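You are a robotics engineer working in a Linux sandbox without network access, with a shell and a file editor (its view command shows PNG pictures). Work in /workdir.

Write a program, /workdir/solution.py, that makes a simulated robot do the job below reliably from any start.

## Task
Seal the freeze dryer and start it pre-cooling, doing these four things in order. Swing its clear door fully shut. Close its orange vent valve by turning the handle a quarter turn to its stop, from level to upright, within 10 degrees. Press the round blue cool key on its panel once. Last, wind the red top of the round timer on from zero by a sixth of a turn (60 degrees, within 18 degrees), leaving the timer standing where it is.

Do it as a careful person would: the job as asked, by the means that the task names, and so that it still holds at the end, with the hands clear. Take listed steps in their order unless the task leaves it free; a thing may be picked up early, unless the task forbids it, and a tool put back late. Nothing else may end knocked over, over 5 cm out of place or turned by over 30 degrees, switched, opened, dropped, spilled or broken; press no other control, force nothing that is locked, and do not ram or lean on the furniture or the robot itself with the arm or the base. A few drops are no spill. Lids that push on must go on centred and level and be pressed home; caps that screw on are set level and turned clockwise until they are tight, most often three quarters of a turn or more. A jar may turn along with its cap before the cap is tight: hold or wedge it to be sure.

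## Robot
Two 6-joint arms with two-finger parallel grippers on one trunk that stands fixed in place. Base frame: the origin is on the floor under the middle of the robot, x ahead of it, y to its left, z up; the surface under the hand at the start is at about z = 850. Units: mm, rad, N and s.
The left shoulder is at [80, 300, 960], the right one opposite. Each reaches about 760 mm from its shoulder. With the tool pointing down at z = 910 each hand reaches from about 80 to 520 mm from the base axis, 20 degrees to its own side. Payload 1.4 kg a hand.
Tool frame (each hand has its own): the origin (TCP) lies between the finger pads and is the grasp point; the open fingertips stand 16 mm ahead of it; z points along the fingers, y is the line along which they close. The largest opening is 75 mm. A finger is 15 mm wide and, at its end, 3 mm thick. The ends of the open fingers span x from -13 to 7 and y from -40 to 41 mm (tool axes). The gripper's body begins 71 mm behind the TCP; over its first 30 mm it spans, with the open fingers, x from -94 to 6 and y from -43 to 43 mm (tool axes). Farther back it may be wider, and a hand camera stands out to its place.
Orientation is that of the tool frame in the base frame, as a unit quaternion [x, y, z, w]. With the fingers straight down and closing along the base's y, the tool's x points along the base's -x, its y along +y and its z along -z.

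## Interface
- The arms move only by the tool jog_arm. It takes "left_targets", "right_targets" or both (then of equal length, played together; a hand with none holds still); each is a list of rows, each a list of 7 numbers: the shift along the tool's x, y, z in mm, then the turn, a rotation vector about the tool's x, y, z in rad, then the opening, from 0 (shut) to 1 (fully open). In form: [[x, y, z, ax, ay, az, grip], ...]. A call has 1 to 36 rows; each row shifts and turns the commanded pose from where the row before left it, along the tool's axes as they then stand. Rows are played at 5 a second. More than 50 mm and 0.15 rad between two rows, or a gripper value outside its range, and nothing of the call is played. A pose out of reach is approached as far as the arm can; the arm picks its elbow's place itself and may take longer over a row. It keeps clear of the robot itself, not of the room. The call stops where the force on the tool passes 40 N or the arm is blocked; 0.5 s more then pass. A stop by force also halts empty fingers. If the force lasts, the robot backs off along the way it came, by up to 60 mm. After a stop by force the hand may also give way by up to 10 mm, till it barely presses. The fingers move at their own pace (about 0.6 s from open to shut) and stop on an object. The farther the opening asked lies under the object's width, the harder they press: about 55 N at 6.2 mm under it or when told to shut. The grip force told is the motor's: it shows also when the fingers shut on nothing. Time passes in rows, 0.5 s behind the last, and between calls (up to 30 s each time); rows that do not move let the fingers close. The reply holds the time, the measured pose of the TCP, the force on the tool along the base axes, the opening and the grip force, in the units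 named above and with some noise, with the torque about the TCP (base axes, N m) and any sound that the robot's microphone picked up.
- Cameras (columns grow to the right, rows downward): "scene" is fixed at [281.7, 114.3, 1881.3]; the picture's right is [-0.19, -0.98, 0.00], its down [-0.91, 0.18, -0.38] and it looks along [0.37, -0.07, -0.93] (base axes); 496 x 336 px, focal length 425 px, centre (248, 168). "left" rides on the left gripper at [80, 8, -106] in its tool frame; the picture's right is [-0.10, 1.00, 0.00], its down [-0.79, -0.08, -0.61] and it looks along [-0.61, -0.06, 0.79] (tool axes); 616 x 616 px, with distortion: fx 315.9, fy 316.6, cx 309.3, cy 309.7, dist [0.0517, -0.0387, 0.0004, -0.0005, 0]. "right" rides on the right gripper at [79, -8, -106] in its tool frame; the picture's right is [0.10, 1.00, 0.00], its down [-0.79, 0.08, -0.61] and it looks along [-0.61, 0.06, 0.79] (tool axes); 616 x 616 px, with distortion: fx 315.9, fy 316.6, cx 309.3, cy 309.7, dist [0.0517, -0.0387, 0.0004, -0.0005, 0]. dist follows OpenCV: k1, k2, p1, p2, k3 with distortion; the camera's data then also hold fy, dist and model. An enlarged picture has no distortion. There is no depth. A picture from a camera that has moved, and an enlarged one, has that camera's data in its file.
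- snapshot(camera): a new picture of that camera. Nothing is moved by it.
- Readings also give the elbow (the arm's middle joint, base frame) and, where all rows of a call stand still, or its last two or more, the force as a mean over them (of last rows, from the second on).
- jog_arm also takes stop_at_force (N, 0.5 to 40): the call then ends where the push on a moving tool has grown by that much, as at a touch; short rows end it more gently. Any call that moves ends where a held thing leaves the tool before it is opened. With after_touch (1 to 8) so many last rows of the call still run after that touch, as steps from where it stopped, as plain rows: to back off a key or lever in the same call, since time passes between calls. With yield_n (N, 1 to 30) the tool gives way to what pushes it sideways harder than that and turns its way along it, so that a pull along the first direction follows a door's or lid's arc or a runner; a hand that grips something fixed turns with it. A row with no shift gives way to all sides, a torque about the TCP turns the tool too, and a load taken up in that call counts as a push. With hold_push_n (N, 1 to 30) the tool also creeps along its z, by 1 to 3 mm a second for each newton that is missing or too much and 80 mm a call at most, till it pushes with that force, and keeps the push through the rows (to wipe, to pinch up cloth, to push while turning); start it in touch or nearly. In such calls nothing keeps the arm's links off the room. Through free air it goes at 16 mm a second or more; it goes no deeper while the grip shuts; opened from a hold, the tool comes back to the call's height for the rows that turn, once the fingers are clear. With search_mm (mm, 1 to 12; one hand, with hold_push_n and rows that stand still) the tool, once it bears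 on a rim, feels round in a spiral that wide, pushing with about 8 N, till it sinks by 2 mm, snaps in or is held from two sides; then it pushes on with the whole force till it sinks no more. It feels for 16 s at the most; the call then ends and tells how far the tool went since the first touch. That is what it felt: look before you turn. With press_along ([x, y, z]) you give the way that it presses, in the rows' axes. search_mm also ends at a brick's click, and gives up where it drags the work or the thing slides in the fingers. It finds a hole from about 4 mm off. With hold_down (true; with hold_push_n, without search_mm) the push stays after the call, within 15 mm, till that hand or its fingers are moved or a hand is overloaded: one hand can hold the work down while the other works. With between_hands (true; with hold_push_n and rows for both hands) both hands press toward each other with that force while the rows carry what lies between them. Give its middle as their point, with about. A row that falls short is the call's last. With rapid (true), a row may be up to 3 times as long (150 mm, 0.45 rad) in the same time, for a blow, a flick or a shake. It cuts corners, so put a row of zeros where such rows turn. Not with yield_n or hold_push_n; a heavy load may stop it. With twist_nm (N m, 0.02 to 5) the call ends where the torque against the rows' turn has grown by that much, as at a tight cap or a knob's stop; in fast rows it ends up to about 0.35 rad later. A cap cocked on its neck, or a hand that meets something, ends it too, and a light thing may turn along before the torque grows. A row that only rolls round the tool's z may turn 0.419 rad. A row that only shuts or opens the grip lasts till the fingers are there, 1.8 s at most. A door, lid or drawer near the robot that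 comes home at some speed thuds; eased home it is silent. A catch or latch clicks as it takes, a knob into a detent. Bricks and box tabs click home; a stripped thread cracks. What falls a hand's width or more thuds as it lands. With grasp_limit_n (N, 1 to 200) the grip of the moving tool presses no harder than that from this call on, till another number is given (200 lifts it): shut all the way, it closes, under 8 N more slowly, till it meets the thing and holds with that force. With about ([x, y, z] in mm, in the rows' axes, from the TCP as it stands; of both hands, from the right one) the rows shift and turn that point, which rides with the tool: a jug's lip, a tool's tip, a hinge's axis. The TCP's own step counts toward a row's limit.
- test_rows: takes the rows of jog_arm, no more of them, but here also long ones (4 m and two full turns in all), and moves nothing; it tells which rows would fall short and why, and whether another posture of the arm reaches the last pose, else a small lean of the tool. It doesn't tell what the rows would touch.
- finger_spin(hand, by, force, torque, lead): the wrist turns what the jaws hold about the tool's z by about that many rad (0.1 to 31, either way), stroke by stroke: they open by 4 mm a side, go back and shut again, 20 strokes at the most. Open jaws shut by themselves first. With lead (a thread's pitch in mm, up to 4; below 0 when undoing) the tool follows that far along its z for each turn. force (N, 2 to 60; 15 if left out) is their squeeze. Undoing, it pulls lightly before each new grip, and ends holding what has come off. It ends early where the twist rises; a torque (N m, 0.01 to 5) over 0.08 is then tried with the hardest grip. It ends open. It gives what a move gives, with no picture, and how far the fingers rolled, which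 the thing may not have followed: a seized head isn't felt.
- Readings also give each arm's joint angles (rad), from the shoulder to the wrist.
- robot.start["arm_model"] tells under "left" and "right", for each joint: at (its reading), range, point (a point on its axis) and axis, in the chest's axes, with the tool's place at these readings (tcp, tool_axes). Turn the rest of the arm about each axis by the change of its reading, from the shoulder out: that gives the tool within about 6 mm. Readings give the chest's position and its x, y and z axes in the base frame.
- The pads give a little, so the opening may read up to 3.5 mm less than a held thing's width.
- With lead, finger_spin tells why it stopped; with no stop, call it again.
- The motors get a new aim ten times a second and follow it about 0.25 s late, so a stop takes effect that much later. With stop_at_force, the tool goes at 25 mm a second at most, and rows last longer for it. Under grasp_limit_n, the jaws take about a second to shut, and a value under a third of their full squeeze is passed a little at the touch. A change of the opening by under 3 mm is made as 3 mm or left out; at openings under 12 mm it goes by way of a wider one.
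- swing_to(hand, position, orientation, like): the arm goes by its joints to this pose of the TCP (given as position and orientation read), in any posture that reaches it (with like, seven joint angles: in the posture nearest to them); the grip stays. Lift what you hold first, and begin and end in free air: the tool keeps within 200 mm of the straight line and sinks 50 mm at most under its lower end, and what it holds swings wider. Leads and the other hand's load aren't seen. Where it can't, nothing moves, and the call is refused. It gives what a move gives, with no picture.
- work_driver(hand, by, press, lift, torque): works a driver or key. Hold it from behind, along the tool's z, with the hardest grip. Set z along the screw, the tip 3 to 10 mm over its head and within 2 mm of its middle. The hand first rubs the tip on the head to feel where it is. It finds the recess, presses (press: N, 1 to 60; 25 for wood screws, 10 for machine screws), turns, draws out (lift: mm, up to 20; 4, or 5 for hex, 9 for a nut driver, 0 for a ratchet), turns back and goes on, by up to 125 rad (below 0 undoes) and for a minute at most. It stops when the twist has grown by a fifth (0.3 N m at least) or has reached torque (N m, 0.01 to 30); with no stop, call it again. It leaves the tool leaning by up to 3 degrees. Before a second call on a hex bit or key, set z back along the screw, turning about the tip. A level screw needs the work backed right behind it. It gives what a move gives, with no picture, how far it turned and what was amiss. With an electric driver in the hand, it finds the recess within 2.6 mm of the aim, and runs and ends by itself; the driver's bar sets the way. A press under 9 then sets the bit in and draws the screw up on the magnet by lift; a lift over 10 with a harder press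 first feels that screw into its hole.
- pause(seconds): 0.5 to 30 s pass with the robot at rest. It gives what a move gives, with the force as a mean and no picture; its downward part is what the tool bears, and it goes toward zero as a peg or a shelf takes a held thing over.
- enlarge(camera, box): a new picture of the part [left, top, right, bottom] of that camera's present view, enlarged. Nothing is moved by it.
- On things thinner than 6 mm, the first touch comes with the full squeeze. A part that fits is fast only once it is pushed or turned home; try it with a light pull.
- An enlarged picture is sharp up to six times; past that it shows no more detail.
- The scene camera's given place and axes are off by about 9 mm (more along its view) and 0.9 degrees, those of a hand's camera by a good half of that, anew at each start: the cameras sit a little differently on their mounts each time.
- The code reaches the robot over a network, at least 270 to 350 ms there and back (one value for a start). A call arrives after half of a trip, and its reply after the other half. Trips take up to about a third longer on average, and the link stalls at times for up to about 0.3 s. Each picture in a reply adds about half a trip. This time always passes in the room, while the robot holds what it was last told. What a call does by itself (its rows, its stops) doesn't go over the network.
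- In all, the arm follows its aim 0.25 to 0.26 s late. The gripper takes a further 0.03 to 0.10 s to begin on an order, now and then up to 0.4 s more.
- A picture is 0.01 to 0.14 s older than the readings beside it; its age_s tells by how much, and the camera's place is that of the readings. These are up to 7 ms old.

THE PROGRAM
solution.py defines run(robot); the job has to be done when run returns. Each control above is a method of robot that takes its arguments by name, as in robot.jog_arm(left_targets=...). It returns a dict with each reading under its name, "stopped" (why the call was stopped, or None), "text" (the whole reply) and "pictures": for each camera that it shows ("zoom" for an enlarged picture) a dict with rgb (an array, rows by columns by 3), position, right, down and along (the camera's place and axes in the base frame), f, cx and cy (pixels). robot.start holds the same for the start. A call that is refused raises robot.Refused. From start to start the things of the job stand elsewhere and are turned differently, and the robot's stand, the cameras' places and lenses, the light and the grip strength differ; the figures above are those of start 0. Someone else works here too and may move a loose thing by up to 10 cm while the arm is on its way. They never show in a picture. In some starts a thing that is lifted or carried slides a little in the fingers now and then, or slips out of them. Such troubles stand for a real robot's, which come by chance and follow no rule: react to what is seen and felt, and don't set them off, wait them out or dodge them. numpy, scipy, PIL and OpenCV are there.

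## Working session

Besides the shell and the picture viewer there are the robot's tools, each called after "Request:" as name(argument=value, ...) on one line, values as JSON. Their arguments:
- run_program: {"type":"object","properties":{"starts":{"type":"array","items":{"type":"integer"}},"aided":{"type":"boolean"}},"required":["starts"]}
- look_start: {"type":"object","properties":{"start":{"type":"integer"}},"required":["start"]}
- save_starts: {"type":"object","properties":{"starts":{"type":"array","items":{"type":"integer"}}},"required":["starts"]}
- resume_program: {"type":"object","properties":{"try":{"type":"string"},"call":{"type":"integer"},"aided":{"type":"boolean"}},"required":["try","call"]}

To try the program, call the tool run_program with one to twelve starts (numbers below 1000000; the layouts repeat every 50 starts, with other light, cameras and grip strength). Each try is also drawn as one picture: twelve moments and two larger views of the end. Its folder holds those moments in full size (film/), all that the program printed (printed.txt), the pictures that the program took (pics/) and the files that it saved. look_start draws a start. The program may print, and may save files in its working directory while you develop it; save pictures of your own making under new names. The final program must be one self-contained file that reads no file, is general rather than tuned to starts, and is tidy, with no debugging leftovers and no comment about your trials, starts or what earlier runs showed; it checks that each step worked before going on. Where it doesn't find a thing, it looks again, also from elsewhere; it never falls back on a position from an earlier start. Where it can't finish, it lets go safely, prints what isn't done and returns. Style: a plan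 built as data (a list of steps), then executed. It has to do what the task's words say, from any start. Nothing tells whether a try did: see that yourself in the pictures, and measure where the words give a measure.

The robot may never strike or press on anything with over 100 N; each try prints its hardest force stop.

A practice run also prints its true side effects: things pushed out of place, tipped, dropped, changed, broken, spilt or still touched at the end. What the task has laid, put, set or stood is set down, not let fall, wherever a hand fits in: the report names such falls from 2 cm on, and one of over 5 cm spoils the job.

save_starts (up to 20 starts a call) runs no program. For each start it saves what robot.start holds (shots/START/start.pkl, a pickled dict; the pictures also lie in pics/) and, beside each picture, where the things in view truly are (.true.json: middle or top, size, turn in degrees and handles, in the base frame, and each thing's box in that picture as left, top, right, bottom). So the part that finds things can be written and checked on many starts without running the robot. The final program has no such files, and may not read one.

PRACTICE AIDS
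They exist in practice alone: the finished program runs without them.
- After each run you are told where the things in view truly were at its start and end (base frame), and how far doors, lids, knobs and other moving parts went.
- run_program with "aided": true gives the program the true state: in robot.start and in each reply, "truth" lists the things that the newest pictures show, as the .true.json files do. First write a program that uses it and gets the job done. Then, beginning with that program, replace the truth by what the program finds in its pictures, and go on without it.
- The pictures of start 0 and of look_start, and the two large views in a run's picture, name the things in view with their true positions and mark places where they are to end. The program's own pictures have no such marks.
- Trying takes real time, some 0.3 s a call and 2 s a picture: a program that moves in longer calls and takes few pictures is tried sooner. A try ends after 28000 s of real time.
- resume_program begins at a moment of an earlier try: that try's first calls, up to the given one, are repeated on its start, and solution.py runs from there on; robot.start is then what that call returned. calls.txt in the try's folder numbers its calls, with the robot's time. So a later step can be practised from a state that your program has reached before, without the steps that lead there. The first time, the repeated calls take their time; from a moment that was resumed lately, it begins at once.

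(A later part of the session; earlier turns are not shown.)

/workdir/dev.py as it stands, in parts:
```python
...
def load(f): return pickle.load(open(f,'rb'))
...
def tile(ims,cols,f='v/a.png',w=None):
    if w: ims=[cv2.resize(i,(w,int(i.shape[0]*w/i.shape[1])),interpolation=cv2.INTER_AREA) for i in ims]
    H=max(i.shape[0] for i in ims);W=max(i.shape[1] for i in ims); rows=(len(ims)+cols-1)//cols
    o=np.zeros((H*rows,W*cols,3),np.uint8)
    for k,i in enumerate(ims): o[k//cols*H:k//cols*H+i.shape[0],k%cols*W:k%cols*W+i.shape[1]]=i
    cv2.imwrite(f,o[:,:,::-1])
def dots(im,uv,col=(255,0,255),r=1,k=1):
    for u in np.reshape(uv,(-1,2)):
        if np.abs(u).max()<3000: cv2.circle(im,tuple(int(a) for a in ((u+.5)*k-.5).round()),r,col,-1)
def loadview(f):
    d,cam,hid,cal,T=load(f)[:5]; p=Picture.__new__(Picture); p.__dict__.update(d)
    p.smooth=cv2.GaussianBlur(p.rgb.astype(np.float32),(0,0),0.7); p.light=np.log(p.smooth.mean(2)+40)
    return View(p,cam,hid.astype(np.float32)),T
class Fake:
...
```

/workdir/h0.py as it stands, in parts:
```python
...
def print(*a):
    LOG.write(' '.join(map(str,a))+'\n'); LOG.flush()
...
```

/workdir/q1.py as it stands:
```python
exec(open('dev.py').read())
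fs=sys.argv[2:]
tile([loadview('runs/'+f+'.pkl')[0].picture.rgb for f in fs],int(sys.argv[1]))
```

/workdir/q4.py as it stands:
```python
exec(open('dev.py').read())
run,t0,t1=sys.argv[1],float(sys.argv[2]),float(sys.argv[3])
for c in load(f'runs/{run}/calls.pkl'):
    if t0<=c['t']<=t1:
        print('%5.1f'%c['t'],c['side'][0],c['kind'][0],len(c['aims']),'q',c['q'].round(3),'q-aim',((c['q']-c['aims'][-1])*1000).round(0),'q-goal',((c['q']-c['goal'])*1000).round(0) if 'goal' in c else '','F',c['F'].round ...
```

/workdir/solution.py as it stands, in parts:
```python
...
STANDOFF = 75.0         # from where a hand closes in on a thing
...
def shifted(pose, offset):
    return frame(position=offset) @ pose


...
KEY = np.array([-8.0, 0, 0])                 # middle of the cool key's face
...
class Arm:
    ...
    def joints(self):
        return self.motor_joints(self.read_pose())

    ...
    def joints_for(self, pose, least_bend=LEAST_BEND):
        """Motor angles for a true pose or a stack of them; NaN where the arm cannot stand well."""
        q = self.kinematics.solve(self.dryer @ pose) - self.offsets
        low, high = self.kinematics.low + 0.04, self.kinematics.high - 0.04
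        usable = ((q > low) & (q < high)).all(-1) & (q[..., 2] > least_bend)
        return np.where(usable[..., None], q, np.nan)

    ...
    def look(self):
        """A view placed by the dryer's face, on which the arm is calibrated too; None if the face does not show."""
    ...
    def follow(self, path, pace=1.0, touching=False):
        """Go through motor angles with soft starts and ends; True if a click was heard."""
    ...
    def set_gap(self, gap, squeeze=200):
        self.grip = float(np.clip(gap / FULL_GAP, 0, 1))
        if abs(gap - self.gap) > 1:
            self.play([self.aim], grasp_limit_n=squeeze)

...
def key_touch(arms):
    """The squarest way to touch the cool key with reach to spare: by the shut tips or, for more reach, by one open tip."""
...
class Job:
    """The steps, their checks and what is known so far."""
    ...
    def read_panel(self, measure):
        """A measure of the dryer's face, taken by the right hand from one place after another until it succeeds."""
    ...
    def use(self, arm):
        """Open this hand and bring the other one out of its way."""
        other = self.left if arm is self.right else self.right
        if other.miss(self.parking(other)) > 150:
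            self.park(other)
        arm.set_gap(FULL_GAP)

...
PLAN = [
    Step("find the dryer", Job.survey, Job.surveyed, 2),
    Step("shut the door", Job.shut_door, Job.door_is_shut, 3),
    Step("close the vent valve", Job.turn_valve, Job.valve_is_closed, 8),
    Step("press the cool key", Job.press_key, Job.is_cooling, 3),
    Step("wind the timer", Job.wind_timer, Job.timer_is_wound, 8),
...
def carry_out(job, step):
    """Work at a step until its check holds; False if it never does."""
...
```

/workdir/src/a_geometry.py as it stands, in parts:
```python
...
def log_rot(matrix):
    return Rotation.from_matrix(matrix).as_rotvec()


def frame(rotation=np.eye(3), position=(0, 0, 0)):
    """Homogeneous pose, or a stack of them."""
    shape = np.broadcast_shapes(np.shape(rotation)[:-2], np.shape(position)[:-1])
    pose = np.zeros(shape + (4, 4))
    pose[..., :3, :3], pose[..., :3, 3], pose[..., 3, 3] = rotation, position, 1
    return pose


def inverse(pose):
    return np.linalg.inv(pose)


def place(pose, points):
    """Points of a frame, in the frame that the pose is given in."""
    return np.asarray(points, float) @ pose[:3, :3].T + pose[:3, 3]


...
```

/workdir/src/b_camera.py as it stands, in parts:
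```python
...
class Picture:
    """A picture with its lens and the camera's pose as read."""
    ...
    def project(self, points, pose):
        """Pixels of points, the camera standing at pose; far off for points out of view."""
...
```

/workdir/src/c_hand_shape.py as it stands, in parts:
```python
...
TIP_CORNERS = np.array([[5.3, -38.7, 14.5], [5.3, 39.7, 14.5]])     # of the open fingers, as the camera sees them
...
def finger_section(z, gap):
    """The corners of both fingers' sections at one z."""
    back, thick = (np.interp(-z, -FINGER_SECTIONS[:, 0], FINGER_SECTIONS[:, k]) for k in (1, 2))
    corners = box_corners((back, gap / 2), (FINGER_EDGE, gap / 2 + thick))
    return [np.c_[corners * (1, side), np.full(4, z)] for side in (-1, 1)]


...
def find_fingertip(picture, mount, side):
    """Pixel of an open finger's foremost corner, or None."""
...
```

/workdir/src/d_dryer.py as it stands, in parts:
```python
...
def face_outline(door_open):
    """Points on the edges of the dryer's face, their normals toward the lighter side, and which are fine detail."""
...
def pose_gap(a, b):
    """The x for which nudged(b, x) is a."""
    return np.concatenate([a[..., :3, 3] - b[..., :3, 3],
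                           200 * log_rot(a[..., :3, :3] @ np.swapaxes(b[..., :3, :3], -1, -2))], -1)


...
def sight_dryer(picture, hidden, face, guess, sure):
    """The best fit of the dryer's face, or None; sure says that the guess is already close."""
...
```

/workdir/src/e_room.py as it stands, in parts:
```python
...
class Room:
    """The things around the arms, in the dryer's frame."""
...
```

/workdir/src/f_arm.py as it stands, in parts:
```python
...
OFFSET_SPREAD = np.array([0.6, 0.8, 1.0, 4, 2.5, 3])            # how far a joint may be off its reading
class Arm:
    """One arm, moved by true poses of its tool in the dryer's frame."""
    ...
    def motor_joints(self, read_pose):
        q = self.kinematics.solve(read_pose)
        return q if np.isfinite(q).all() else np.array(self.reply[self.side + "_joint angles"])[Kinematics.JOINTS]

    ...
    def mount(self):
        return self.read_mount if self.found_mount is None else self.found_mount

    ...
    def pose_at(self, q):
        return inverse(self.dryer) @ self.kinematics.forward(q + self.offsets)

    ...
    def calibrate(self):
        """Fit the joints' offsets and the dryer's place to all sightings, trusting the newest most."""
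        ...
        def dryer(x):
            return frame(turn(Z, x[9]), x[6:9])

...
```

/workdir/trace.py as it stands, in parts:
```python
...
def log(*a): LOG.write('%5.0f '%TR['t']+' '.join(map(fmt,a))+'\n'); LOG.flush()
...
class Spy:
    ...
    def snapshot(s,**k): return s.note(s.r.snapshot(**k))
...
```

```bash
cd /workdir && python3 q4.py 033_start11 105 175 | cut -c1-230; python3 q1.py 3 033_start11/v06 033_start11/v07 033_start11/v08
```

```text
105.9 r f 9 q [ 0.49  0.99  1.06 -0.83  1.99 -0.1 ] q-aim [  4. -15.  11.  -9.   7.  -4.] q-goal [ 1. -2.  4. -2.  1. -4.] F [-11.  -6.   0.] 
112.6 r f 16 q [ 0.47  1.11  0.82 -0.71  1.97 -0.09] q-aim [  3. -19.  11.  -2.   7.  -7.] q-goal [-1. -6.  2.  6. -1. -1.] F [-9. -3.  0.] 
114.8 r p 7 q [ 0.45  1.26  0.53 -0.58  1.95 -0.09] q-aim [  3. -23.  25. -17.   4.  -6.] q-goal  F [-14.  -7.   0.] 
116.1 r p 2 q [ 0.45  1.3   0.47 -0.55  1.95 -0.09] q-aim [  3. -21.  35. -18.   2.  -6.] q-goal  F [-12.  -5.  -0.] 
119.8 r p 4 q [ 0.47  1.17  0.8  -0.7   1.97 -0.09] q-aim [ -2.   1. -22.  -2.  -1.   3.] q-goal  F [12.  5. -0.] stops so far: 1, the hardest at 40 N
123.3 r f 13 q [ 0.49  0.92  1.14 -0.89  1.99 -0.1 ] q-aim [ -2. -21.   0.  -9.  -4.   1.] q-goal [  1. -32.   5. -18.   0.  -4.] F [ 7.  4. -0.] stops so far: 1, the hardest at 40 N
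132.2 r f 22 q [ 0.46  1.11  0.83 -0.73  1.96 -0.09] q-aim [  2. -17.  18. -18.   2.  -5.] q-goal [ -1.  -1.   8. -13.  -4.  -1.] F [-9. -4.  0.] stops so far: 1, the hardest at 40 N
134.5 r p 7 q [ 0.45  1.26  0.54 -0.57  1.96 -0.08] q-aim [  3. -14.  26.  -8.   7.  -3.] q-goal  F [-14.  -6.  -1.] stops so far: 1, the hardest at 40 N
135.8 r p 2 q [ 0.45  1.29  0.49 -0.54  1.95 -0.09] q-aim [  4. -20.  37.  -9.   5.  -1.] q-goal  F [-14.  -6.  -1.] stops so far: 1, the hardest at 40 N
137.0 r p 2 q [ 0.45  1.3   0.45 -0.53  1.95 -0.08] q-aim [  4. -52.  80. -44.   2.   1.] q-goal  F [-12.  -7.   0.] stops so far: 1, the hardest at 40 N
138.7 r p 4 q [ 0.46  1.12  0.82 -0.71  1.96 -0.09] q-aim [ -3.  25. -13.  26.  -8.   5.] q-goal  F [15.  6. -1.] heard: click|stops so far: 1, the hardest at 40 N
142.3 r f 13 q [ 0.49  0.96  1.14 -0.87  1.99 -0.1 ] q-aim [-4. 16. -2.  9. -5.  5.] q-goal [-1.  5.  3.  0. -0. -0.] F [6. 3. 0.] stops so far: 1, the hardest at 40 N
150.0 r f 22 q [ 0.47  1.12  0.81 -0.72  1.97 -0.1 ] q-aim [  3. -13.   3.  -3.   8.  -8.] q-goal [  1.   4. -10.   4.   4.  -8.] F [-9. -3.  0.] stops so far: 1, the hardest at 40 N
152.3 r p 7 q [ 0.45  1.28  0.5  -0.57  1.95 -0.08] q-aim [  3.  -1. -16.  -6.   2.  -5.] q-goal  F [-13.  -7.  -0.] heard: click|stops so far: 1, the hardest at 40 N
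154.0 r p 4 q [ 0.47  1.09  0.86 -0.74  1.97 -0.09] q-aim [-3. 17. -7. 22. -4.  2.] q-goal  F [13.  7. -0.] stops so far: 1, the hardest at 40 N
157.3 r f 12 q [ 0.49  0.96  1.13 -0.87  1.99 -0.1 ] q-aim [-3. 19. -8. 13. -5.  6.] q-goal [ 1.  5. -4.  4. -0.  2.] F [ 7.  4. -1.] stops so far: 1, the hardest at 40 N
164.8 r f 21 q [ 0.47  1.12  0.82 -0.72  1.97 -0.09] q-aim [  2. -11.   2.  -5.   7.  -1.] q-goal [-0.  4. -8.  0.  4. -3.] F [-9. -4. -1.] stops so far: 1, the hardest at 40 N
167.1 r p 7 q [ 0.45  1.25  0.56 -0.59  1.96 -0.09] q-aim [  3. -21.  37. -19.   7.  -6.] q-goal  F [-12.  -6.  -2.] stops so far: 1, the hardest at 40 N
168.6 r p 2 q [ 0.45  1.29  0.47 -0.55  1.96 -0.09] q-aim [  4. -15.  12. -13.   8.  -6.] q-goal  F [-13.  -5.   1.] stops so far: 1, the hardest at 40 N
170.1 r p 2 q [ 0.45  1.34  0.43 -0.5   1.95 -0.09] q-aim [  1. -12.  62.  -5.   5.  -7.] q-goal  F [-31. -15.  -3.] stops so far: 1, the hardest at 40 N
172.4 r p 4 q [ 0.46  1.18  0.83 -0.65  1.97 -0.09] q-aim [-0. 46.  4. 55.  2. -3.] q-goal  F [16.  7. -3.] stops so far: 1, the hardest at 40 N
```

View /workdir/v/a.png

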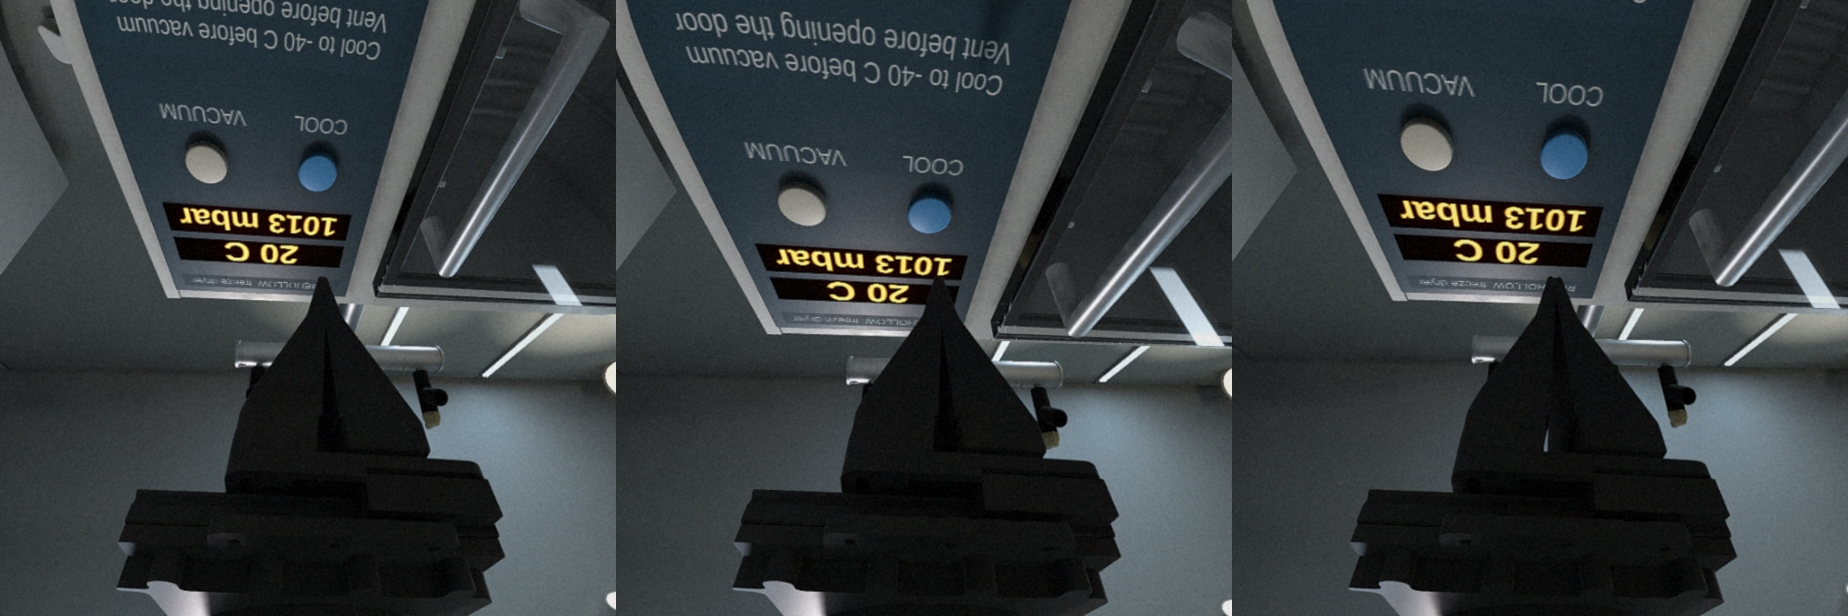

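```bash
cd /workdir && cat > q12.py <<'E'
exec(open('dev.py').read())
ims=[]
for f in sys.argv[1:]:
    r=load('runs/'+f+'.pkl'); v,T=loadview('runs/'+f+'.pkl'); mount=inverse(r[6])@v.camera
    im=np.clip(v.picture.rgb.astype(float)**0.6*9,0,255).astype(np.uint8)
    c=np.vstack(finger_section(16,0)); px=v.picture.project(c,mount); m=px.mean(0).astype(int)
    k=6; crop=cv2.resize(im[m[1]-50:m[1]+50,m[0]-50:m[0]+50],None,fx=k,fy=k,interpolation=cv2.INTER_CUBIC); dots(crop,px-(m-50),k=k,r=3); ims.append(crop)
    print(f,'mount',mount[:3,3],np.degrees(log_rot(mount[:3,:3])),'pose',r[6][:3,3])
    s=sight_dryer(v.picture,v.hidden,face_outline(False),v.camera,True); print('  tcp seen',(s.camera@inverse(mount))[:3,3],s.hits)
tile(ims,3)
E
python3 q12.py 033_start11/v08 033_start3/v08 033_start12/v08; head -3 runs/033_start3/res.txt runs/033_start5/res.txt runs/033_start2/res.txt; grep -h key_touch runs/031_start11/log.txt runs/031_start61/log.txt; head -5 runs/031_start11/res.txt | cut -c1-200
```

```text
033_start11/v08 mount [  75.88  -11.31 -104.66] [-30.64 -27.94  81.21] pose [-74.22  -3.77  23.71]
  tcp seen [-73.15  -5.47  23.18] 134
033_start3/v08 mount [  75.6    -3.09 -103.5 ] [-31.07 -27.57  81.03] pose [-60.44  -3.35   1.88]
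  tcp seen [-60.39  -3.3    2.03] 122
033_start12/v08 mount [  79.1    -6.22 -102.96] [-30.45 -27.59  81.02] pose [-68.06 -12.8   -5.  ]
  tcp seen [-67.14 -13.24  -5.75] 150
==> runs/033_start3/res.txt <==
right 0 k3 0 was 0 ok n11 F-25 x2.1 b1.17  heard
right 0 k4 1 was 1 ok n11 F-26 x1.8 b1.17  heard
right 0 k3 2 was 0 ok n11 F-26 x2.1 b1.18  heard

==> runs/033_start5/res.txt <==
left 0 k4 0 was 0 ok n11 F-20 x3.1 b1.34  heard
left 0 k4 1 was 1 ok n11 F-21 x2.6 b1.33  heard
left 0 k4 2 was 0 ok n11 F-21 x2.4 b1.32  heard

==> runs/033_start2/res.txt <==
right 0 k3 0 was 0 ok n11 F-24 x1.9 b1.34  heard
right 0 k4 1 was 1 ok n11 F-27 x1.4 b1.34  heard
right 0 k4 2 was 0 ok n11 F-25 x1.4 b1.34  heard
   90 key_touch (right 0 [-24.1   3.5   0.2]) 
   82 key_touch (right 0 [-24.5  -9.2   0.2]) 
r 0.79 gap0_D787_k6 0.0 was 0 ok  a touch in row 19; i heard: click
r 0.79 gap0_D787_k6 0.9 was 1 ok  a touch in row 17; i heard: click
r 0.79 gap0_D787_k6 0.7 was 0 ok  a touch in row 19; i heard: click
r 0.79 gap0_D787_k6 -0.9 was 1 ok  a touch in row 19; i heard: click
r 0.79 gap0_D787_k6 -0.3 was 0 ok  a touch in row 18; i heard: click
```

View /workdir/v/a.png

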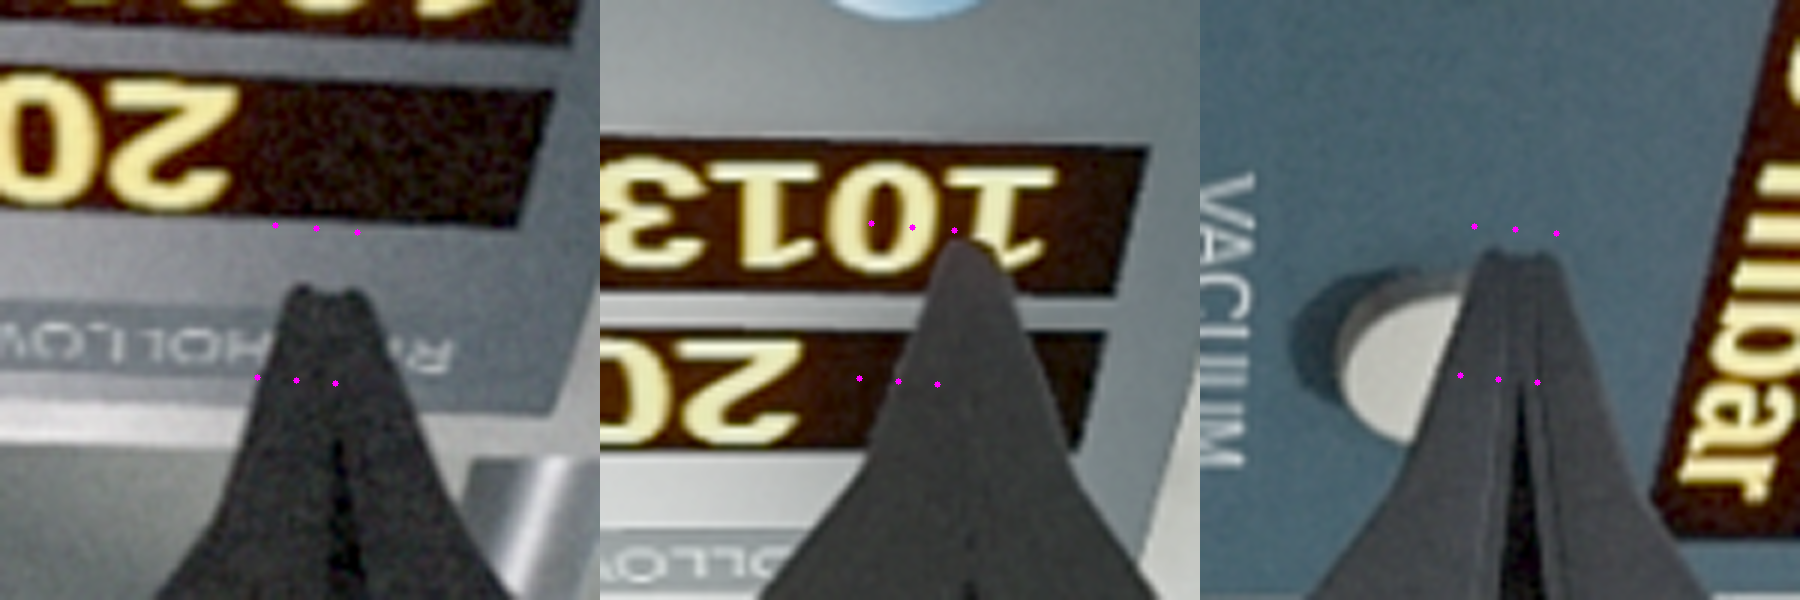

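```bash
cd /workdir && cat > q13.py <<'E'
exec(open('dev.py').read())
ims=[]
for n,run in ((11,'033_start11'),(3,'033_start3'),(12,'033_start12')):
    a=Arm(Fake(n),'right',Room()); print(n,a.read_mount[:3,3],a.mount[:3,3],pose_gap(a.mount,a.read_mount))
    for P in (Picture(a.robot.start['pictures']['right']),loadview(f'runs/{run}/v05.pkl')[0].picture):
        im=np.clip(P.rgb.astype(float)**0.6*9,0,255).astype(np.uint8)
        for sd in (-1,1):
            px=P.project(TIP_CORNERS[(sd+1)//2],a.mount); m=px.astype(int); k=6
            crop=cv2.resize(im[m[1]-25:m[1]+25,m[0]-25:m[0]+25],None,fx=k,fy=k,interpolation=cv2.INTER_CUBIC); dots(crop,px-(m-25),k=k,r=3); ims.append(crop)
            print('   ',px,find_fingertip(P,a.read_mount,sd))
    P=loadview(f'runs/{run}/v07.pkl')[0].picture; im=np.clip(P.rgb.astype(float)**0.6*9,0,255).astype(np.uint8)
    px=P.project([[5.3,-1.2,14.5],[5.3,2.2,14.5]],a.mount); m=px[0].astype(int)
    crop=cv2.resize(im[m[1]-25:m[1]+25,m[0]-25:m[0]+25],None,fx=k,fy=k,interpolation=cv2.INTER_CUBIC); dots(crop,px-(m-25),k=k,r=3); ims.append(crop)
tile(ims,5)
E
python3 q13.py
```

```text
11 [  81.17   -7.69 -106.01] [  77.5   -11.07 -102.86] [-3.68 -3.38  3.14  1.02 -0.34  0.71]
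    [230.6  268.46] [230.6  268.45]
    [410.47 283.86] [410.51 283.85]
    [230.6  268.46] [230.87 268.7 ]
    [410.47 283.86] [417.18 274.6 ]
3 [  78.75   -6.99 -106.01] [  74.06   -5.9  -103.04] [-4.69  1.09  2.97  0.09 -0.62 -0.64]
    [214.67 259.49] [214.65 259.44]
    [397.98 275.71] [397.99 275.74]
    [214.67 259.49] [250.16 268.19]
    [397.98 275.71] [413.1  293.99]
12 [  78.75   -8.34 -106.35] [  79.16   -6.49 -103.72] [ 0.41  1.85  2.63 -0.26  0.58 -0.66]
    [216.61 271.57] [216.58 271.55]
    [394.84 286.72] [394.84 286.76]
    [216.61 271.57] [269.26 261.8 ]
    [394.84 286.72] [368.81 249.01]
```

View /workdir/v/a.png

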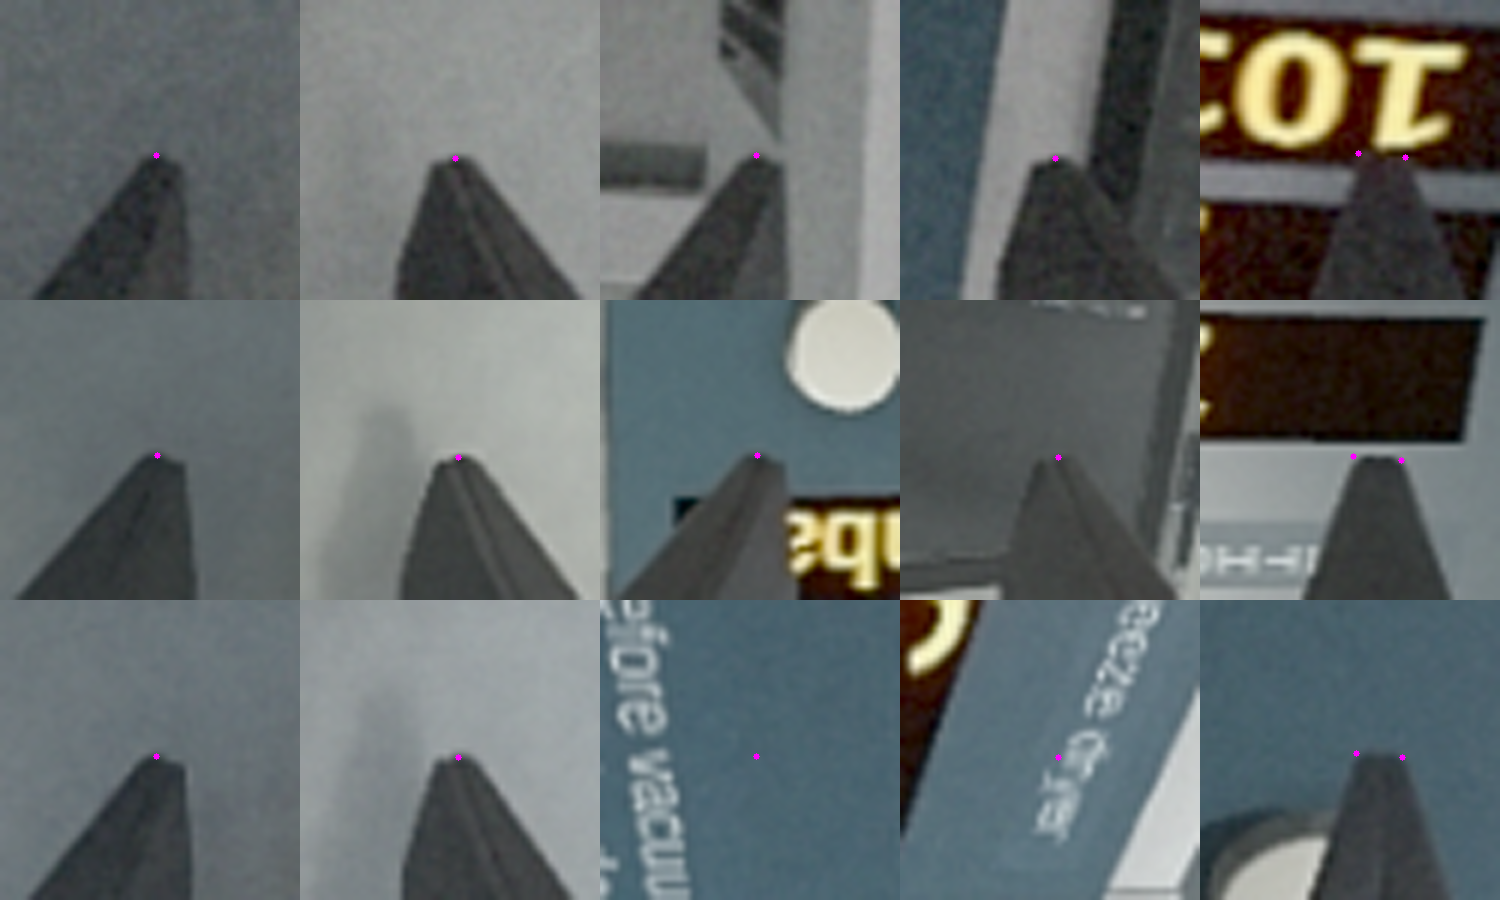

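```bash
cd /workdir && cat > q14.py <<'E'
exec(open('dev.py').read())
import re
run,t0,t1=sys.argv[1],float(sys.argv[2]),float(sys.argv[3]); n=int(run.split('start')[1])%50
L=[l for l in open(f'runs/{run}/log.txt') if ' look v' in l and ' r ' in l and float(l.split()[0])<=t0+8][-1]
D,o=[np.array(x.split(),float) for x in re.findall(r'\[([^\]]*)\]',L)[1:3]]
a=Arm(Fake(n),'right',Room()); a.dryer=frame(position=D); a.offsets=np.radians(o)
for c in load(f'runs/{run}/calls.pkl'):
    if t0<=c['t']<=t1:
        P=a.pose_at(c['q']); A=a.pose_at(c['aims'][-1]); d=P[:3,2]
        print('%5.1f'%c['t'],c['kind'][0],len(c['aims']),'tip',place(P,[6.5,0,16]).round(1),'aim',place(A,[6.5,0,16]).round(1),'yaw %.1f pitch %.1f'%(np.degrees(np.arctan2(d[1],d[0])),-np.degrees(np.arcsin(d[2]))),'b %.2f'%c['q'][2],'F',c['F'].round(0),c['text'][:50])
E
python3 q14.py 033_start11 104 155; python3 q14.py 033_start3 100 135;  python3 q14.py 031_start11 100 140; python3 - <<'E'
import json
for n in (11,12,3,13):
    t={x['name']:x for x in json.load(open(f'/workdir/shots/{n}/pics/000_scene.true.json'))['things']}; print(n,t['cool key'])
E
```

```text
105.9 f 9 tip [-44.6   1.4  -0.6] aim [-41.9   1.4  -7.9] yaw 2.9 pitch -15.0 b 1.06 F [-11.  -6.   0.] 
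112.6 f 16 tip [-20.4  -0.   -0.5] aim [-17.9   0.6  -9.6] yaw 2.9 pitch -15.0 b 0.82 F [-9. -3.  0.] 
114.8 p 7 tip [-2.1  0.7 -2. ] aim [  0.3   0.8 -10.7] yaw 3.0 pitch -15.3 b 0.53 F [-14.  -7.   0.] 
116.1 p 2 tip [ 0.6  0.9 -7.9] aim [  2.5   0.2 -10.9] yaw 2.9 pitch -14.7 b 0.48 F [-12.  -5.  -0.] 
119.8 p 4 tip [-16.3   3.7 -32.3] aim [-17.5   4.  -42.8] yaw 3.1 pitch -12.5 b 0.80 F [12.  5. -0.] stops so far: 1, the hardest at 40 N
123.3 f 13 tip [-57.2  -2.4  23.1] aim [-55.4  -0.4   6.5] yaw 2.5 pitch -17.4 b 1.14 F [ 7.  4. -0.] stops so far: 1, the hardest at 40 N
132.2 f 22 tip [-19.9  -1.4  -1.9] aim [-17.5  -0.9  -9.7] yaw 3.0 pitch -15.4 b 0.83 F [-9. -4.  0.] stops so far: 1, the hardest at 40 N
134.5 p 7 tip [-1.2 -1.1 -9.5] aim [ 0.4 -1.3 -9.4] yaw 2.8 pitch -14.3 b 0.54 F [-14.  -6.  -1.] stops so far: 1, the hardest at 40 N
135.8 p 2 tip [  0.8  -0.3 -10.5] aim [ 2.8 -1.5 -9.4] yaw 3.0 pitch -14.0 b 0.49 F [-14.  -6.  -1.] stops so far: 1, the hardest at 40 N
137.0 p 2 tip [ 1.3 -0.8  1.1] aim [ 5.2 -2.3 -9.4] yaw 3.0 pitch -15.3 b 0.45 F [-12.  -7.   0.] stops so far: 1, the hardest at 40 N
138.7 p 4 tip [-18.1  -0.2  -8.7] aim [-21.8  -1.2   9.3] yaw 3.4 pitch -14.2 b 0.82 F [15.  6. -1.] heard: click|stops so far: 1, the hardest at 40 N
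142.3 f 13 tip [-52.7  -0.7  -5.9] aim [-55.4  -0.4   6.5] yaw 2.9 pitch -14.7 b 1.14 F [6. 3. 0.] stops so far: 1, the hardest at 40 N
150.0 f 22 tip [-19.6  -1.1  -0.3] aim [-17.7  -0.7  -8.8] yaw 2.6 pitch -15.1 b 0.81 F [-9. -3.  0.] stops so far: 1, the hardest at 40 N
152.3 p 7 tip [-0.8 -0.2  2. ] aim [ 0.5 -1.1 -8.5] yaw 2.9 pitch -15.8 b 0.50 F [-13.  -7.  -0.] heard: click|stops so far: 1, the hardest at 40 N
154.0 p 4 tip [-23.5  -0.   -1.7] aim [-26.5  -0.   12.5] yaw 3.0 pitch -15.1 b 0.87 F [13.  7. -0.] stops so far: 1, the hardest at 40 N
103.3 f 22 tip [-83.6   2.8  -1. ] aim [-83.8   6.2  -2.6] yaw 5.8 pitch -14.8 b 1.57 F [-5. -3.  1.] 
107.9 f 7 tip [-44.5   1.   -0.3] aim [-41.8   1.1  -6.8] yaw 5.4 pitch -15.0 b 1.34 F [-8. -4.  0.] 
113.6 f 12 tip [-20.1   0.5  -1.1] aim [-17.7   0.3  -8.9] yaw 5.4 pitch -15.2 b 1.17 F [-6. -4. -1.] 
115.8 p 7 tip [-6.2 -0.1 -3.4] aim [  0.5   0.1 -10.1] yaw 3.9 pitch -14.7 b 1.04 F [-25.  -9.  -1.] heard: click
117.5 p 4 tip [-51.9   1.6  -3.9] aim [-55.3   1.7   2.7] yaw 4.0 pitch -14.5 b 1.38 F [ 8.  5. -1.] 
118.9 f 3 tip [-53.8   0.9  -5.8] aim [-55.5  -0.5   4.8] yaw 5.2 pitch -14.9 b 1.40 F [ 6.  4. -0.] 
125.3 f 16 tip [-19.5  -0.9  -2. ] aim [-17.4  -1.1  -9. ] yaw 5.4 pitch -15.1 b 1.17 F [-5. -2. -0.] 
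127.5 p 7 tip [-6.1 -1.1 -2.4] aim [ 0.6 -1.6 -9.2] yaw 3.7 pitch -14.5 b 1.04 F [-26.  -9.  -1.] heard: click
129.1 p 4 tip [-52.5   0.5  -1.5] aim [-55.3   0.7   6.1] yaw 3.8 pitch -14.8 b 1.38 F [10.  5. -1.] 
130.6 f 3 tip [-54.    1.9  -4.3] aim [-55.5  -0.2   6.2] yaw 5.7 pitch -14.8 b 1.40 F [ 6.  4. -1.] 
104.5 f 9 tip [-45.2  11.8   1.8] aim [-41.7  11.5  -6.7] yaw -0.8 pitch -3.1 b 1.15 F [-11.  -5.  -0.] 
111.1 f 16 tip [-19.4  10.3  -0.6] aim [-17.5  10.6  -9.7] yaw -0.7 pitch -3.0 b 0.92 F [-8. -4.  0.] 
117.4 p 35 tip [-29.9  14.4   2.2] aim [-22.   11.4   8. ] yaw -1.1 pitch -2.5 b 1.00 F [ 9.  3. -1.] a touch in row 19; it went on from row 31|heard: c
120.3 f 10 tip [-54.2  10.9   9.8] aim [-54.7  10.4   8.9] yaw -0.7 pitch -3.8 b 1.21 F [ 7.  4. -1.] 
129.0 f 21 tip [-18.5  10.   -1.6] aim [-17.    9.3  -8.9] yaw -0.8 pitch -2.8 b 0.92 F [-9. -3.  0.] 
134.8 p 35 tip [-30.5  11.6   4.7] aim [-20.9   9.4   9.1] yaw -1.0 pitch -3.6 b 1.02 F [ 8.  3. -0.] a touch in row 17; it went on from row 31|heard: c
137.5 f 9 tip [-53.6   9.1   8.4] aim [-54.8  10.5   8.9] yaw -0.6 pitch -3.8 b 1.21 F [ 6.  3. -0.] 
11 {'name': 'cool key', 'centre': [796.0, -32.0, 1062.0], 'handles': [[792.0, -32.0, 1062.0]], 'moves': 'slides', 'axis': [1.0, 0.0, 0.0], 'now': -0.0, 'shut_open': [0.0, 2.0], 'box': [269, 74, 280, 81]}
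12 {'name': 'cool key', 'centre': [796.0, -32.0, 1062.0], 'handles': [[792.0, -32.0, 1062.0]], 'moves': 'slides', 'axis': [1.0, 0.0, 0.0], 'now': -0.0, 'shut_open': [0.0, 2.0], 'box': [209, 91, 217, 97]}
3 {'name': 'cool key', 'centre': [746.0, -32.0, 1062.0], 'handles': [[742.0, -32.0, 1062.0]], 'moves': 'slides', 'axis': [1.0, 0.0, 0.0], 'now': -0.0, 'shut_open': [0.0, 2.0], 'box': [253, 69, 264, 76]}
13 {'name': 'cool key', 'centre': [796.0, -32.0, 1062.0], 'handles': [[792.0, -32.0, 1062.0]], 'moves': 'slides', 'axis': [1.0, 0.0, 0.0], 'now': -0.0, 'shut_open': [0.0, 2.0], 'box': [298, 85, 309, 91]}
```

```bash
cd /workdir && cat > probe.py <<'E'

def run(robot):
    robot=Spy(robot); job=Job(robot); out=open('res.txt','w')
    carry_out(job,PLAN[0]); carry_out(job,PLAN[1])
    job.read_panel(valve_angle)
    arm,gap,pose=key_touch(job.arms); job.use(arm); arm.set_gap(gap); tip=place(inverse(pose),KEY)
    for distance, move in ((STANDOFF, arm.travel), (35, arm.glide)):
        move(shifted(pose, -distance * X)); arm.look()
    for x in (-20,-12,-6,-2,2,5,8,-12):
        arm.follow(arm.joints_for(shifted(pose,x*X),0)[None],0.4,touching=True)
        v=arm.snapshot(); s=sight_dryer(v.picture,v.hidden,face_outline(False),v.camera,True)
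        P=s.camera@inverse(arm.mount)
        out.write(f"{x} b{arm.joints[2]:.2f} read {place(arm.pose,tip)} seen {place(P,tip)} rot {np.degrees(pose_gap(P,arm.pose)[3:]/200)} hits {s.hits} F{arm.force} key {TR['T']['cool key']['now']}\n"); out.flush()
E
cat src/[a-y]_*.py trace.py probe.py > solution.py
```

```text
(no output)
```

Request:
run_program(starts=[11], aided=true)

```text
start 11: the program ran to its end; ended at 150 s after 60 calls; force stops 0; side effects: none; picture: runs/034_start11/film.png
truly, at the start (base frame, mm): freeze dryer door middle [700.0, 179.0, 1030.0], turned to 40.0 degrees (shut 0.0, open 115.0); vent valve middle [775.0, -100.0, 928.0], turned to 90.0 degrees (shut 0.0, open 90.0); cool key middle [796.0, -32.0, 1062.0], slid to -0.0 (shut 0.0, open 2.0); dial middle [691.0, 11.0, 898.0], turned to 0.0 degrees (shut 0.0, open 355.0); kitchen timer middle [691.0, 11.0, 867.0], turned 131.0 degrees; left cupboard door middle [429.0, 264.0, 460.0], turned to 0.0 degrees (shut 0.0, open 108.0); right cupboard door middle [429.0, -164.0, 460.0], turned to 0.0 degrees (shut 0.0, open 108.0)
truly, at the end (base frame, mm): freeze dryer door middle [786.0, 148.0, 1030.0], turned to 0.0 degrees (shut 0.0, open 115.0); vent valve middle [775.0, -100.0, 928.0], turned to 90.0 degrees (shut 0.0, open 90.0); cool key middle [796.0, -32.0, 1062.0], slid to -0.0 (shut 0.0, open 2.0); dial middle [691.0, 10.0, 898.0], turned to 0.3 degrees (shut 0.0, open 355.0); vacuum key middle [796.0, -94.0, 1062.0], slid to -0.0 (shut 0.0, open 2.0); freeze dryer power switch middle [793.0, -20.0, 920.0], turned to -11.0 degrees (shut 11.0, open -11.0); kitchen timer middle [691.0, 10.0, 867.0], turned 130.0 degrees; empty glass vial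 middle [930.0, -236.0, 874.0], turned -90.0 degrees; empty glass vial middle [930.0, -270.0, 874.0], turned -90.0 degrees; empty glass vial middle [970.0, -236.0, 874.0], turned -90.0 degrees; empty vial tray middle [950.0, -270.0, 861.0], turned -90.0 degrees; empty glass vial middle [970.0, -270.0, 874.0], turned -90.0 degrees; empty glass vial middle [930.0, -304.0, 874.0], turned -90.0 degrees; empty glass vial middle [970.0, -304.0, 874.0], turned -90.0 degrees; sponge middle [940.0, -400.0, 866.0]
truly, parts that move: freeze dryer door turns from 0 (shut) to 115 (open) degrees: 40 at the start, 0 to 40 on the way, 0 at the end; vent valve turns from 0 (shut) to 90 (open) degrees: 90 at the start, 90 to 90 on the way, 90 at the end; cool key slides from 0 (shut) to 2 (open) mm: -0 at the start, -0 to -0 on the way, -0 at the end; dial turns from 0 (shut) to 355 (open) degrees: 0 at the start, 0 to 0.3 on the way, 0.3 at the end; left cupboard door turns from 0 (shut) to 108 (open) degrees: 0 at the start, 0 to 0 on the way, 0 at the end; right cupboard door turns from 0 (shut) to 108 (open) degrees: 0 at the start, 0 to 0 on the way, 0 at the end; vacuum key slides from 0 (shut) to 2 (open) mm: -0 at the start, -0 to -0 on the way, -0 at the end; freeze dryer power switch turns from 11 (shut) to -11 (open) degrees: -11 at the start, -11 to -11 on the way, -11 at the end
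```

```bash
cd /workdir && cat runs/034_start11/res.txt; python3 q1.py 3 034_start11/v09 034_start11/v11 034_start11/v13
```

```text
-20 b0.92 read [-28.2  -1.1   1.4] seen [-30.8   0.1   2.2] rot [-0.2  0.   0.4] hits 116 F[-7.  -3.   0.7] key -0.0
-12 b0.83 read [-19.9  -1.2   1.2] seen [-22.9  -1.    2.2] rot [-0.2  0.1  0.7] hits 107 F[-9.  -4.4  0.2] key -0.0
-6 b0.75 read [-14.7   0.1   1.1] seen [-18.4   0.5   2.1] rot [-0.1  0.2  0.7] hits 94 F[-7.  -3.  -0.3] key -0.0
-2 b0.70 read [-10.2  -0.7   1.2] seen [-14.3  -0.5   2.3] rot [-0.1  0.1  0.9] hits 88 F[-5.3 -2.2  0.2] key -0.0
2 b0.63 read [-6.5 -0.4  1.2] seen [-11.   -0.6   1.5] rot [-0.2  0.1  0.8] hits 90 F[-9.  -4.6  0.4] key -0.0
5 b0.57 read [-3.2  0.5  0.3] seen [-9.  -0.4  0.8] rot [-0.1  0.1  0.5] hits 87 F[-9.7 -3.9 -0.2] key -0.0
8 b0.47 read [ 0.1  1.4 -0.1] seen [-9.7 -1.5 -0.3] rot [-0.1  0.1  0.9] hits 87 F[-10.3  -4.8  -0.4] key -0.0
-12 b0.82 read [-18.2   0.7  -4.8] seen [-19.6  -1.8  -6.1] rot [-0.2  0.2  0.1] hits 100 F[ 8.8  3.5 -0.5] key -0.0
```

View /workdir/v/a.png

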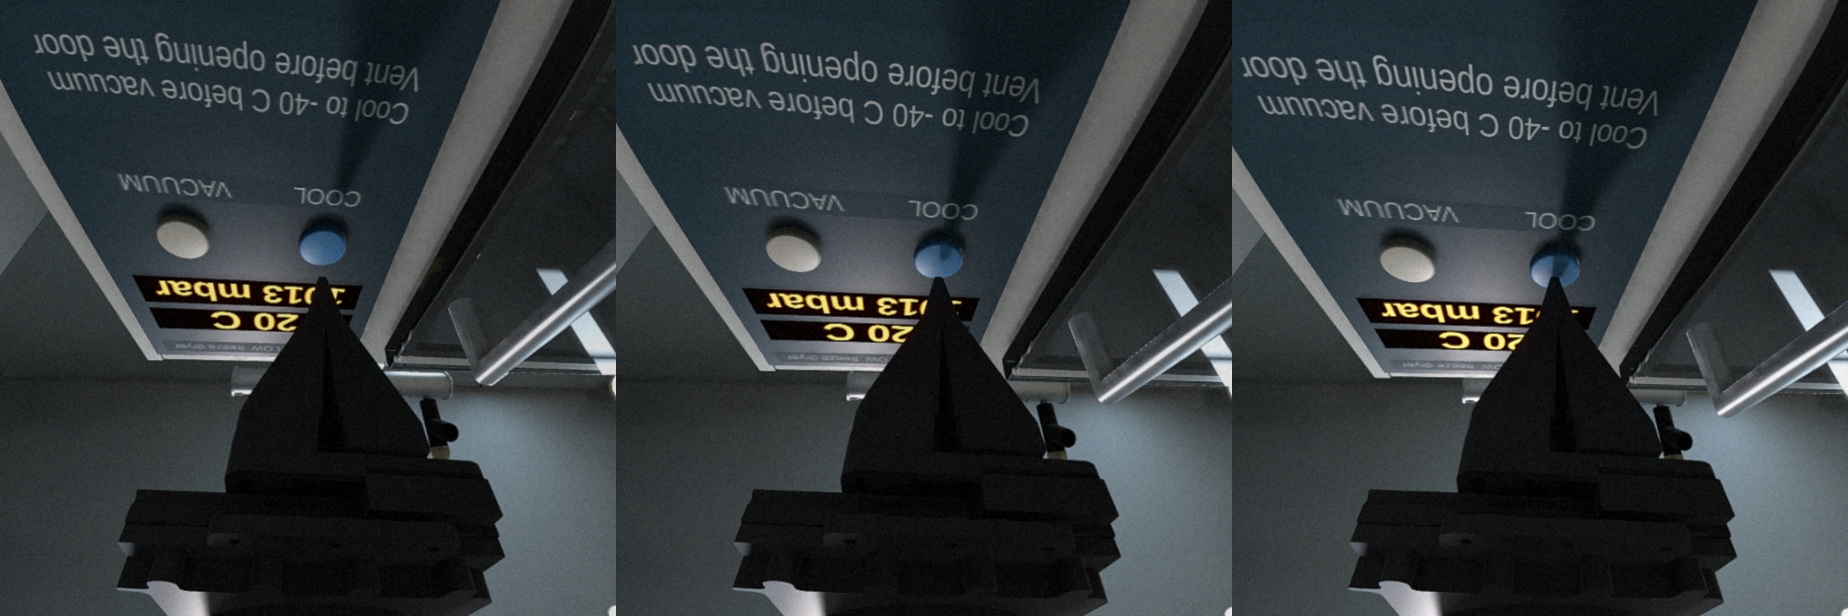

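```bash
cd /workdir && cat > q15.py <<'E'
exec(open('dev.py').read())
run=sys.argv[1]; n=int(run.split('start')[1])%50; a=Arm(Fake(n),'right',Room()); S=[]; ims=[]
for f in sorted(glob.glob(f'runs/{run}/v*.pkl')):
    r=load(f)
    if r[5]!='right': continue
    v,T=loadview(f); s=sight_dryer(v.picture,v.hidden,face_outline(f[-6:-4]=='03'),v.camera,True)
    if s: S.append((a.motor_joints(v.picture.read@inverse(a.read_mount)),s))
    m=v.picture.project([5,0,15],a.mount).astype(int); im=np.clip(v.picture.rgb.astype(float)**0.6*9,0,255).astype(np.uint8)
    ims.append(cv2.resize(im[m[1]-45:m[1]+35,m[0]-40:m[0]+40],None,fx=5,fy=5,interpolation=cv2.INTER_CUBIC))
tile(ims[-5:-1],4)
for sp in ([0.6,0.8,1,4,2.5,3],[2,3,5,6,3,3]):
    OFFSET_SPREAD[:]=sp; a.sightings=S[:-2]; a.offsets=np.zeros(6); a.calibrate(); print(np.degrees(a.offsets),a.dryer[:3,3])
    for q,s in S: print('  b %.2f'%q[2],pose_gap(s.camera@inverse(a.mount),a.pose_at(q)),s.hits)
E
python3 q15.py 034_start11
```

```text
[-0.    0.47 -1.14  4.68  0.24 -1.32] [ 788.2   -30.6  1066.57]
  b 2.16 [-3.58  3.85 -4.81  0.13 -2.47 -1.95] 221
  b 1.82 [-2.26  2.51 -1.95  0.49 -1.59 -2.92] 176
  b 1.43 [-0.51  1.06 -0.7   0.93 -0.25 -1.78] 210
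  b 1.35 [ 1.55 -2.58  0.32  0.11  0.65 -0.43] 161
  b 1.08 [ 0.92  1.17  0.32 -0.08  0.17 -0.44] 122
  b 0.94 [ 0.7   0.9  -0.08 -0.18 -0.11  0.24] 116
  b 0.86 [ 0.4   0.26  0.3  -0.25  0.02  1.35] 107
  b 0.79 [ 0.22  0.27  0.3  -0.18  0.31  1.22] 94
  b 0.73 [-0.32 -0.14  0.21 -0.23  0.32  1.65] 88
  b 0.67 [-0.74 -0.49 -0.32 -0.36  0.13  1.1 ] 90
  b 0.61 [-2.04 -0.68 -0.39 -0.2   0.07  0.75] 87
  b 0.53 [-5.92 -2.76 -0.78 -0.23  0.25  1.68] 87
  b 0.84 [ 2.14 -2.39 -2.07 -0.3   0.3  -0.78] 100
[ 0.    0.58 -2.53  5.98  0.27 -1.32] [ 788.92  -30.41 1071.73]
  b 2.16 [-2.76  4.1  -5.44  0.18 -2.51 -1.89] 221
  b 1.82 [-2.39  2.64 -2.35  0.53 -1.62 -2.85] 176
  b 1.43 [-0.33  1.15 -0.96  0.97 -0.28 -1.72] 210
  b 1.35 [ 0.33 -3.46  0.57  0.12  0.6  -0.35] 161
  b 1.08 [ 0.29  0.7   0.42 -0.07  0.12 -0.37] 122
  b 0.94 [ 0.42  0.64 -0.04 -0.17 -0.16  0.31] 116
  b 0.86 [ 0.33  0.12  0.32 -0.24 -0.02  1.42] 107
  b 0.79 [ 0.33  0.22  0.31 -0.17  0.26  1.29] 94
  b 0.73 [-0.05 -0.11  0.21 -0.22  0.27  1.73] 88
  b 0.67 [-0.31 -0.38 -0.32 -0.36  0.08  1.18] 90
  b 0.61 [-1.46 -0.49 -0.38 -0.19  0.02  0.82] 87
  b 0.53 [-5.11 -2.46 -0.76 -0.22  0.2   1.76] 87
  b 0.84 [ 2.08 -2.53 -2.04 -0.29  0.25 -0.7 ] 100
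```

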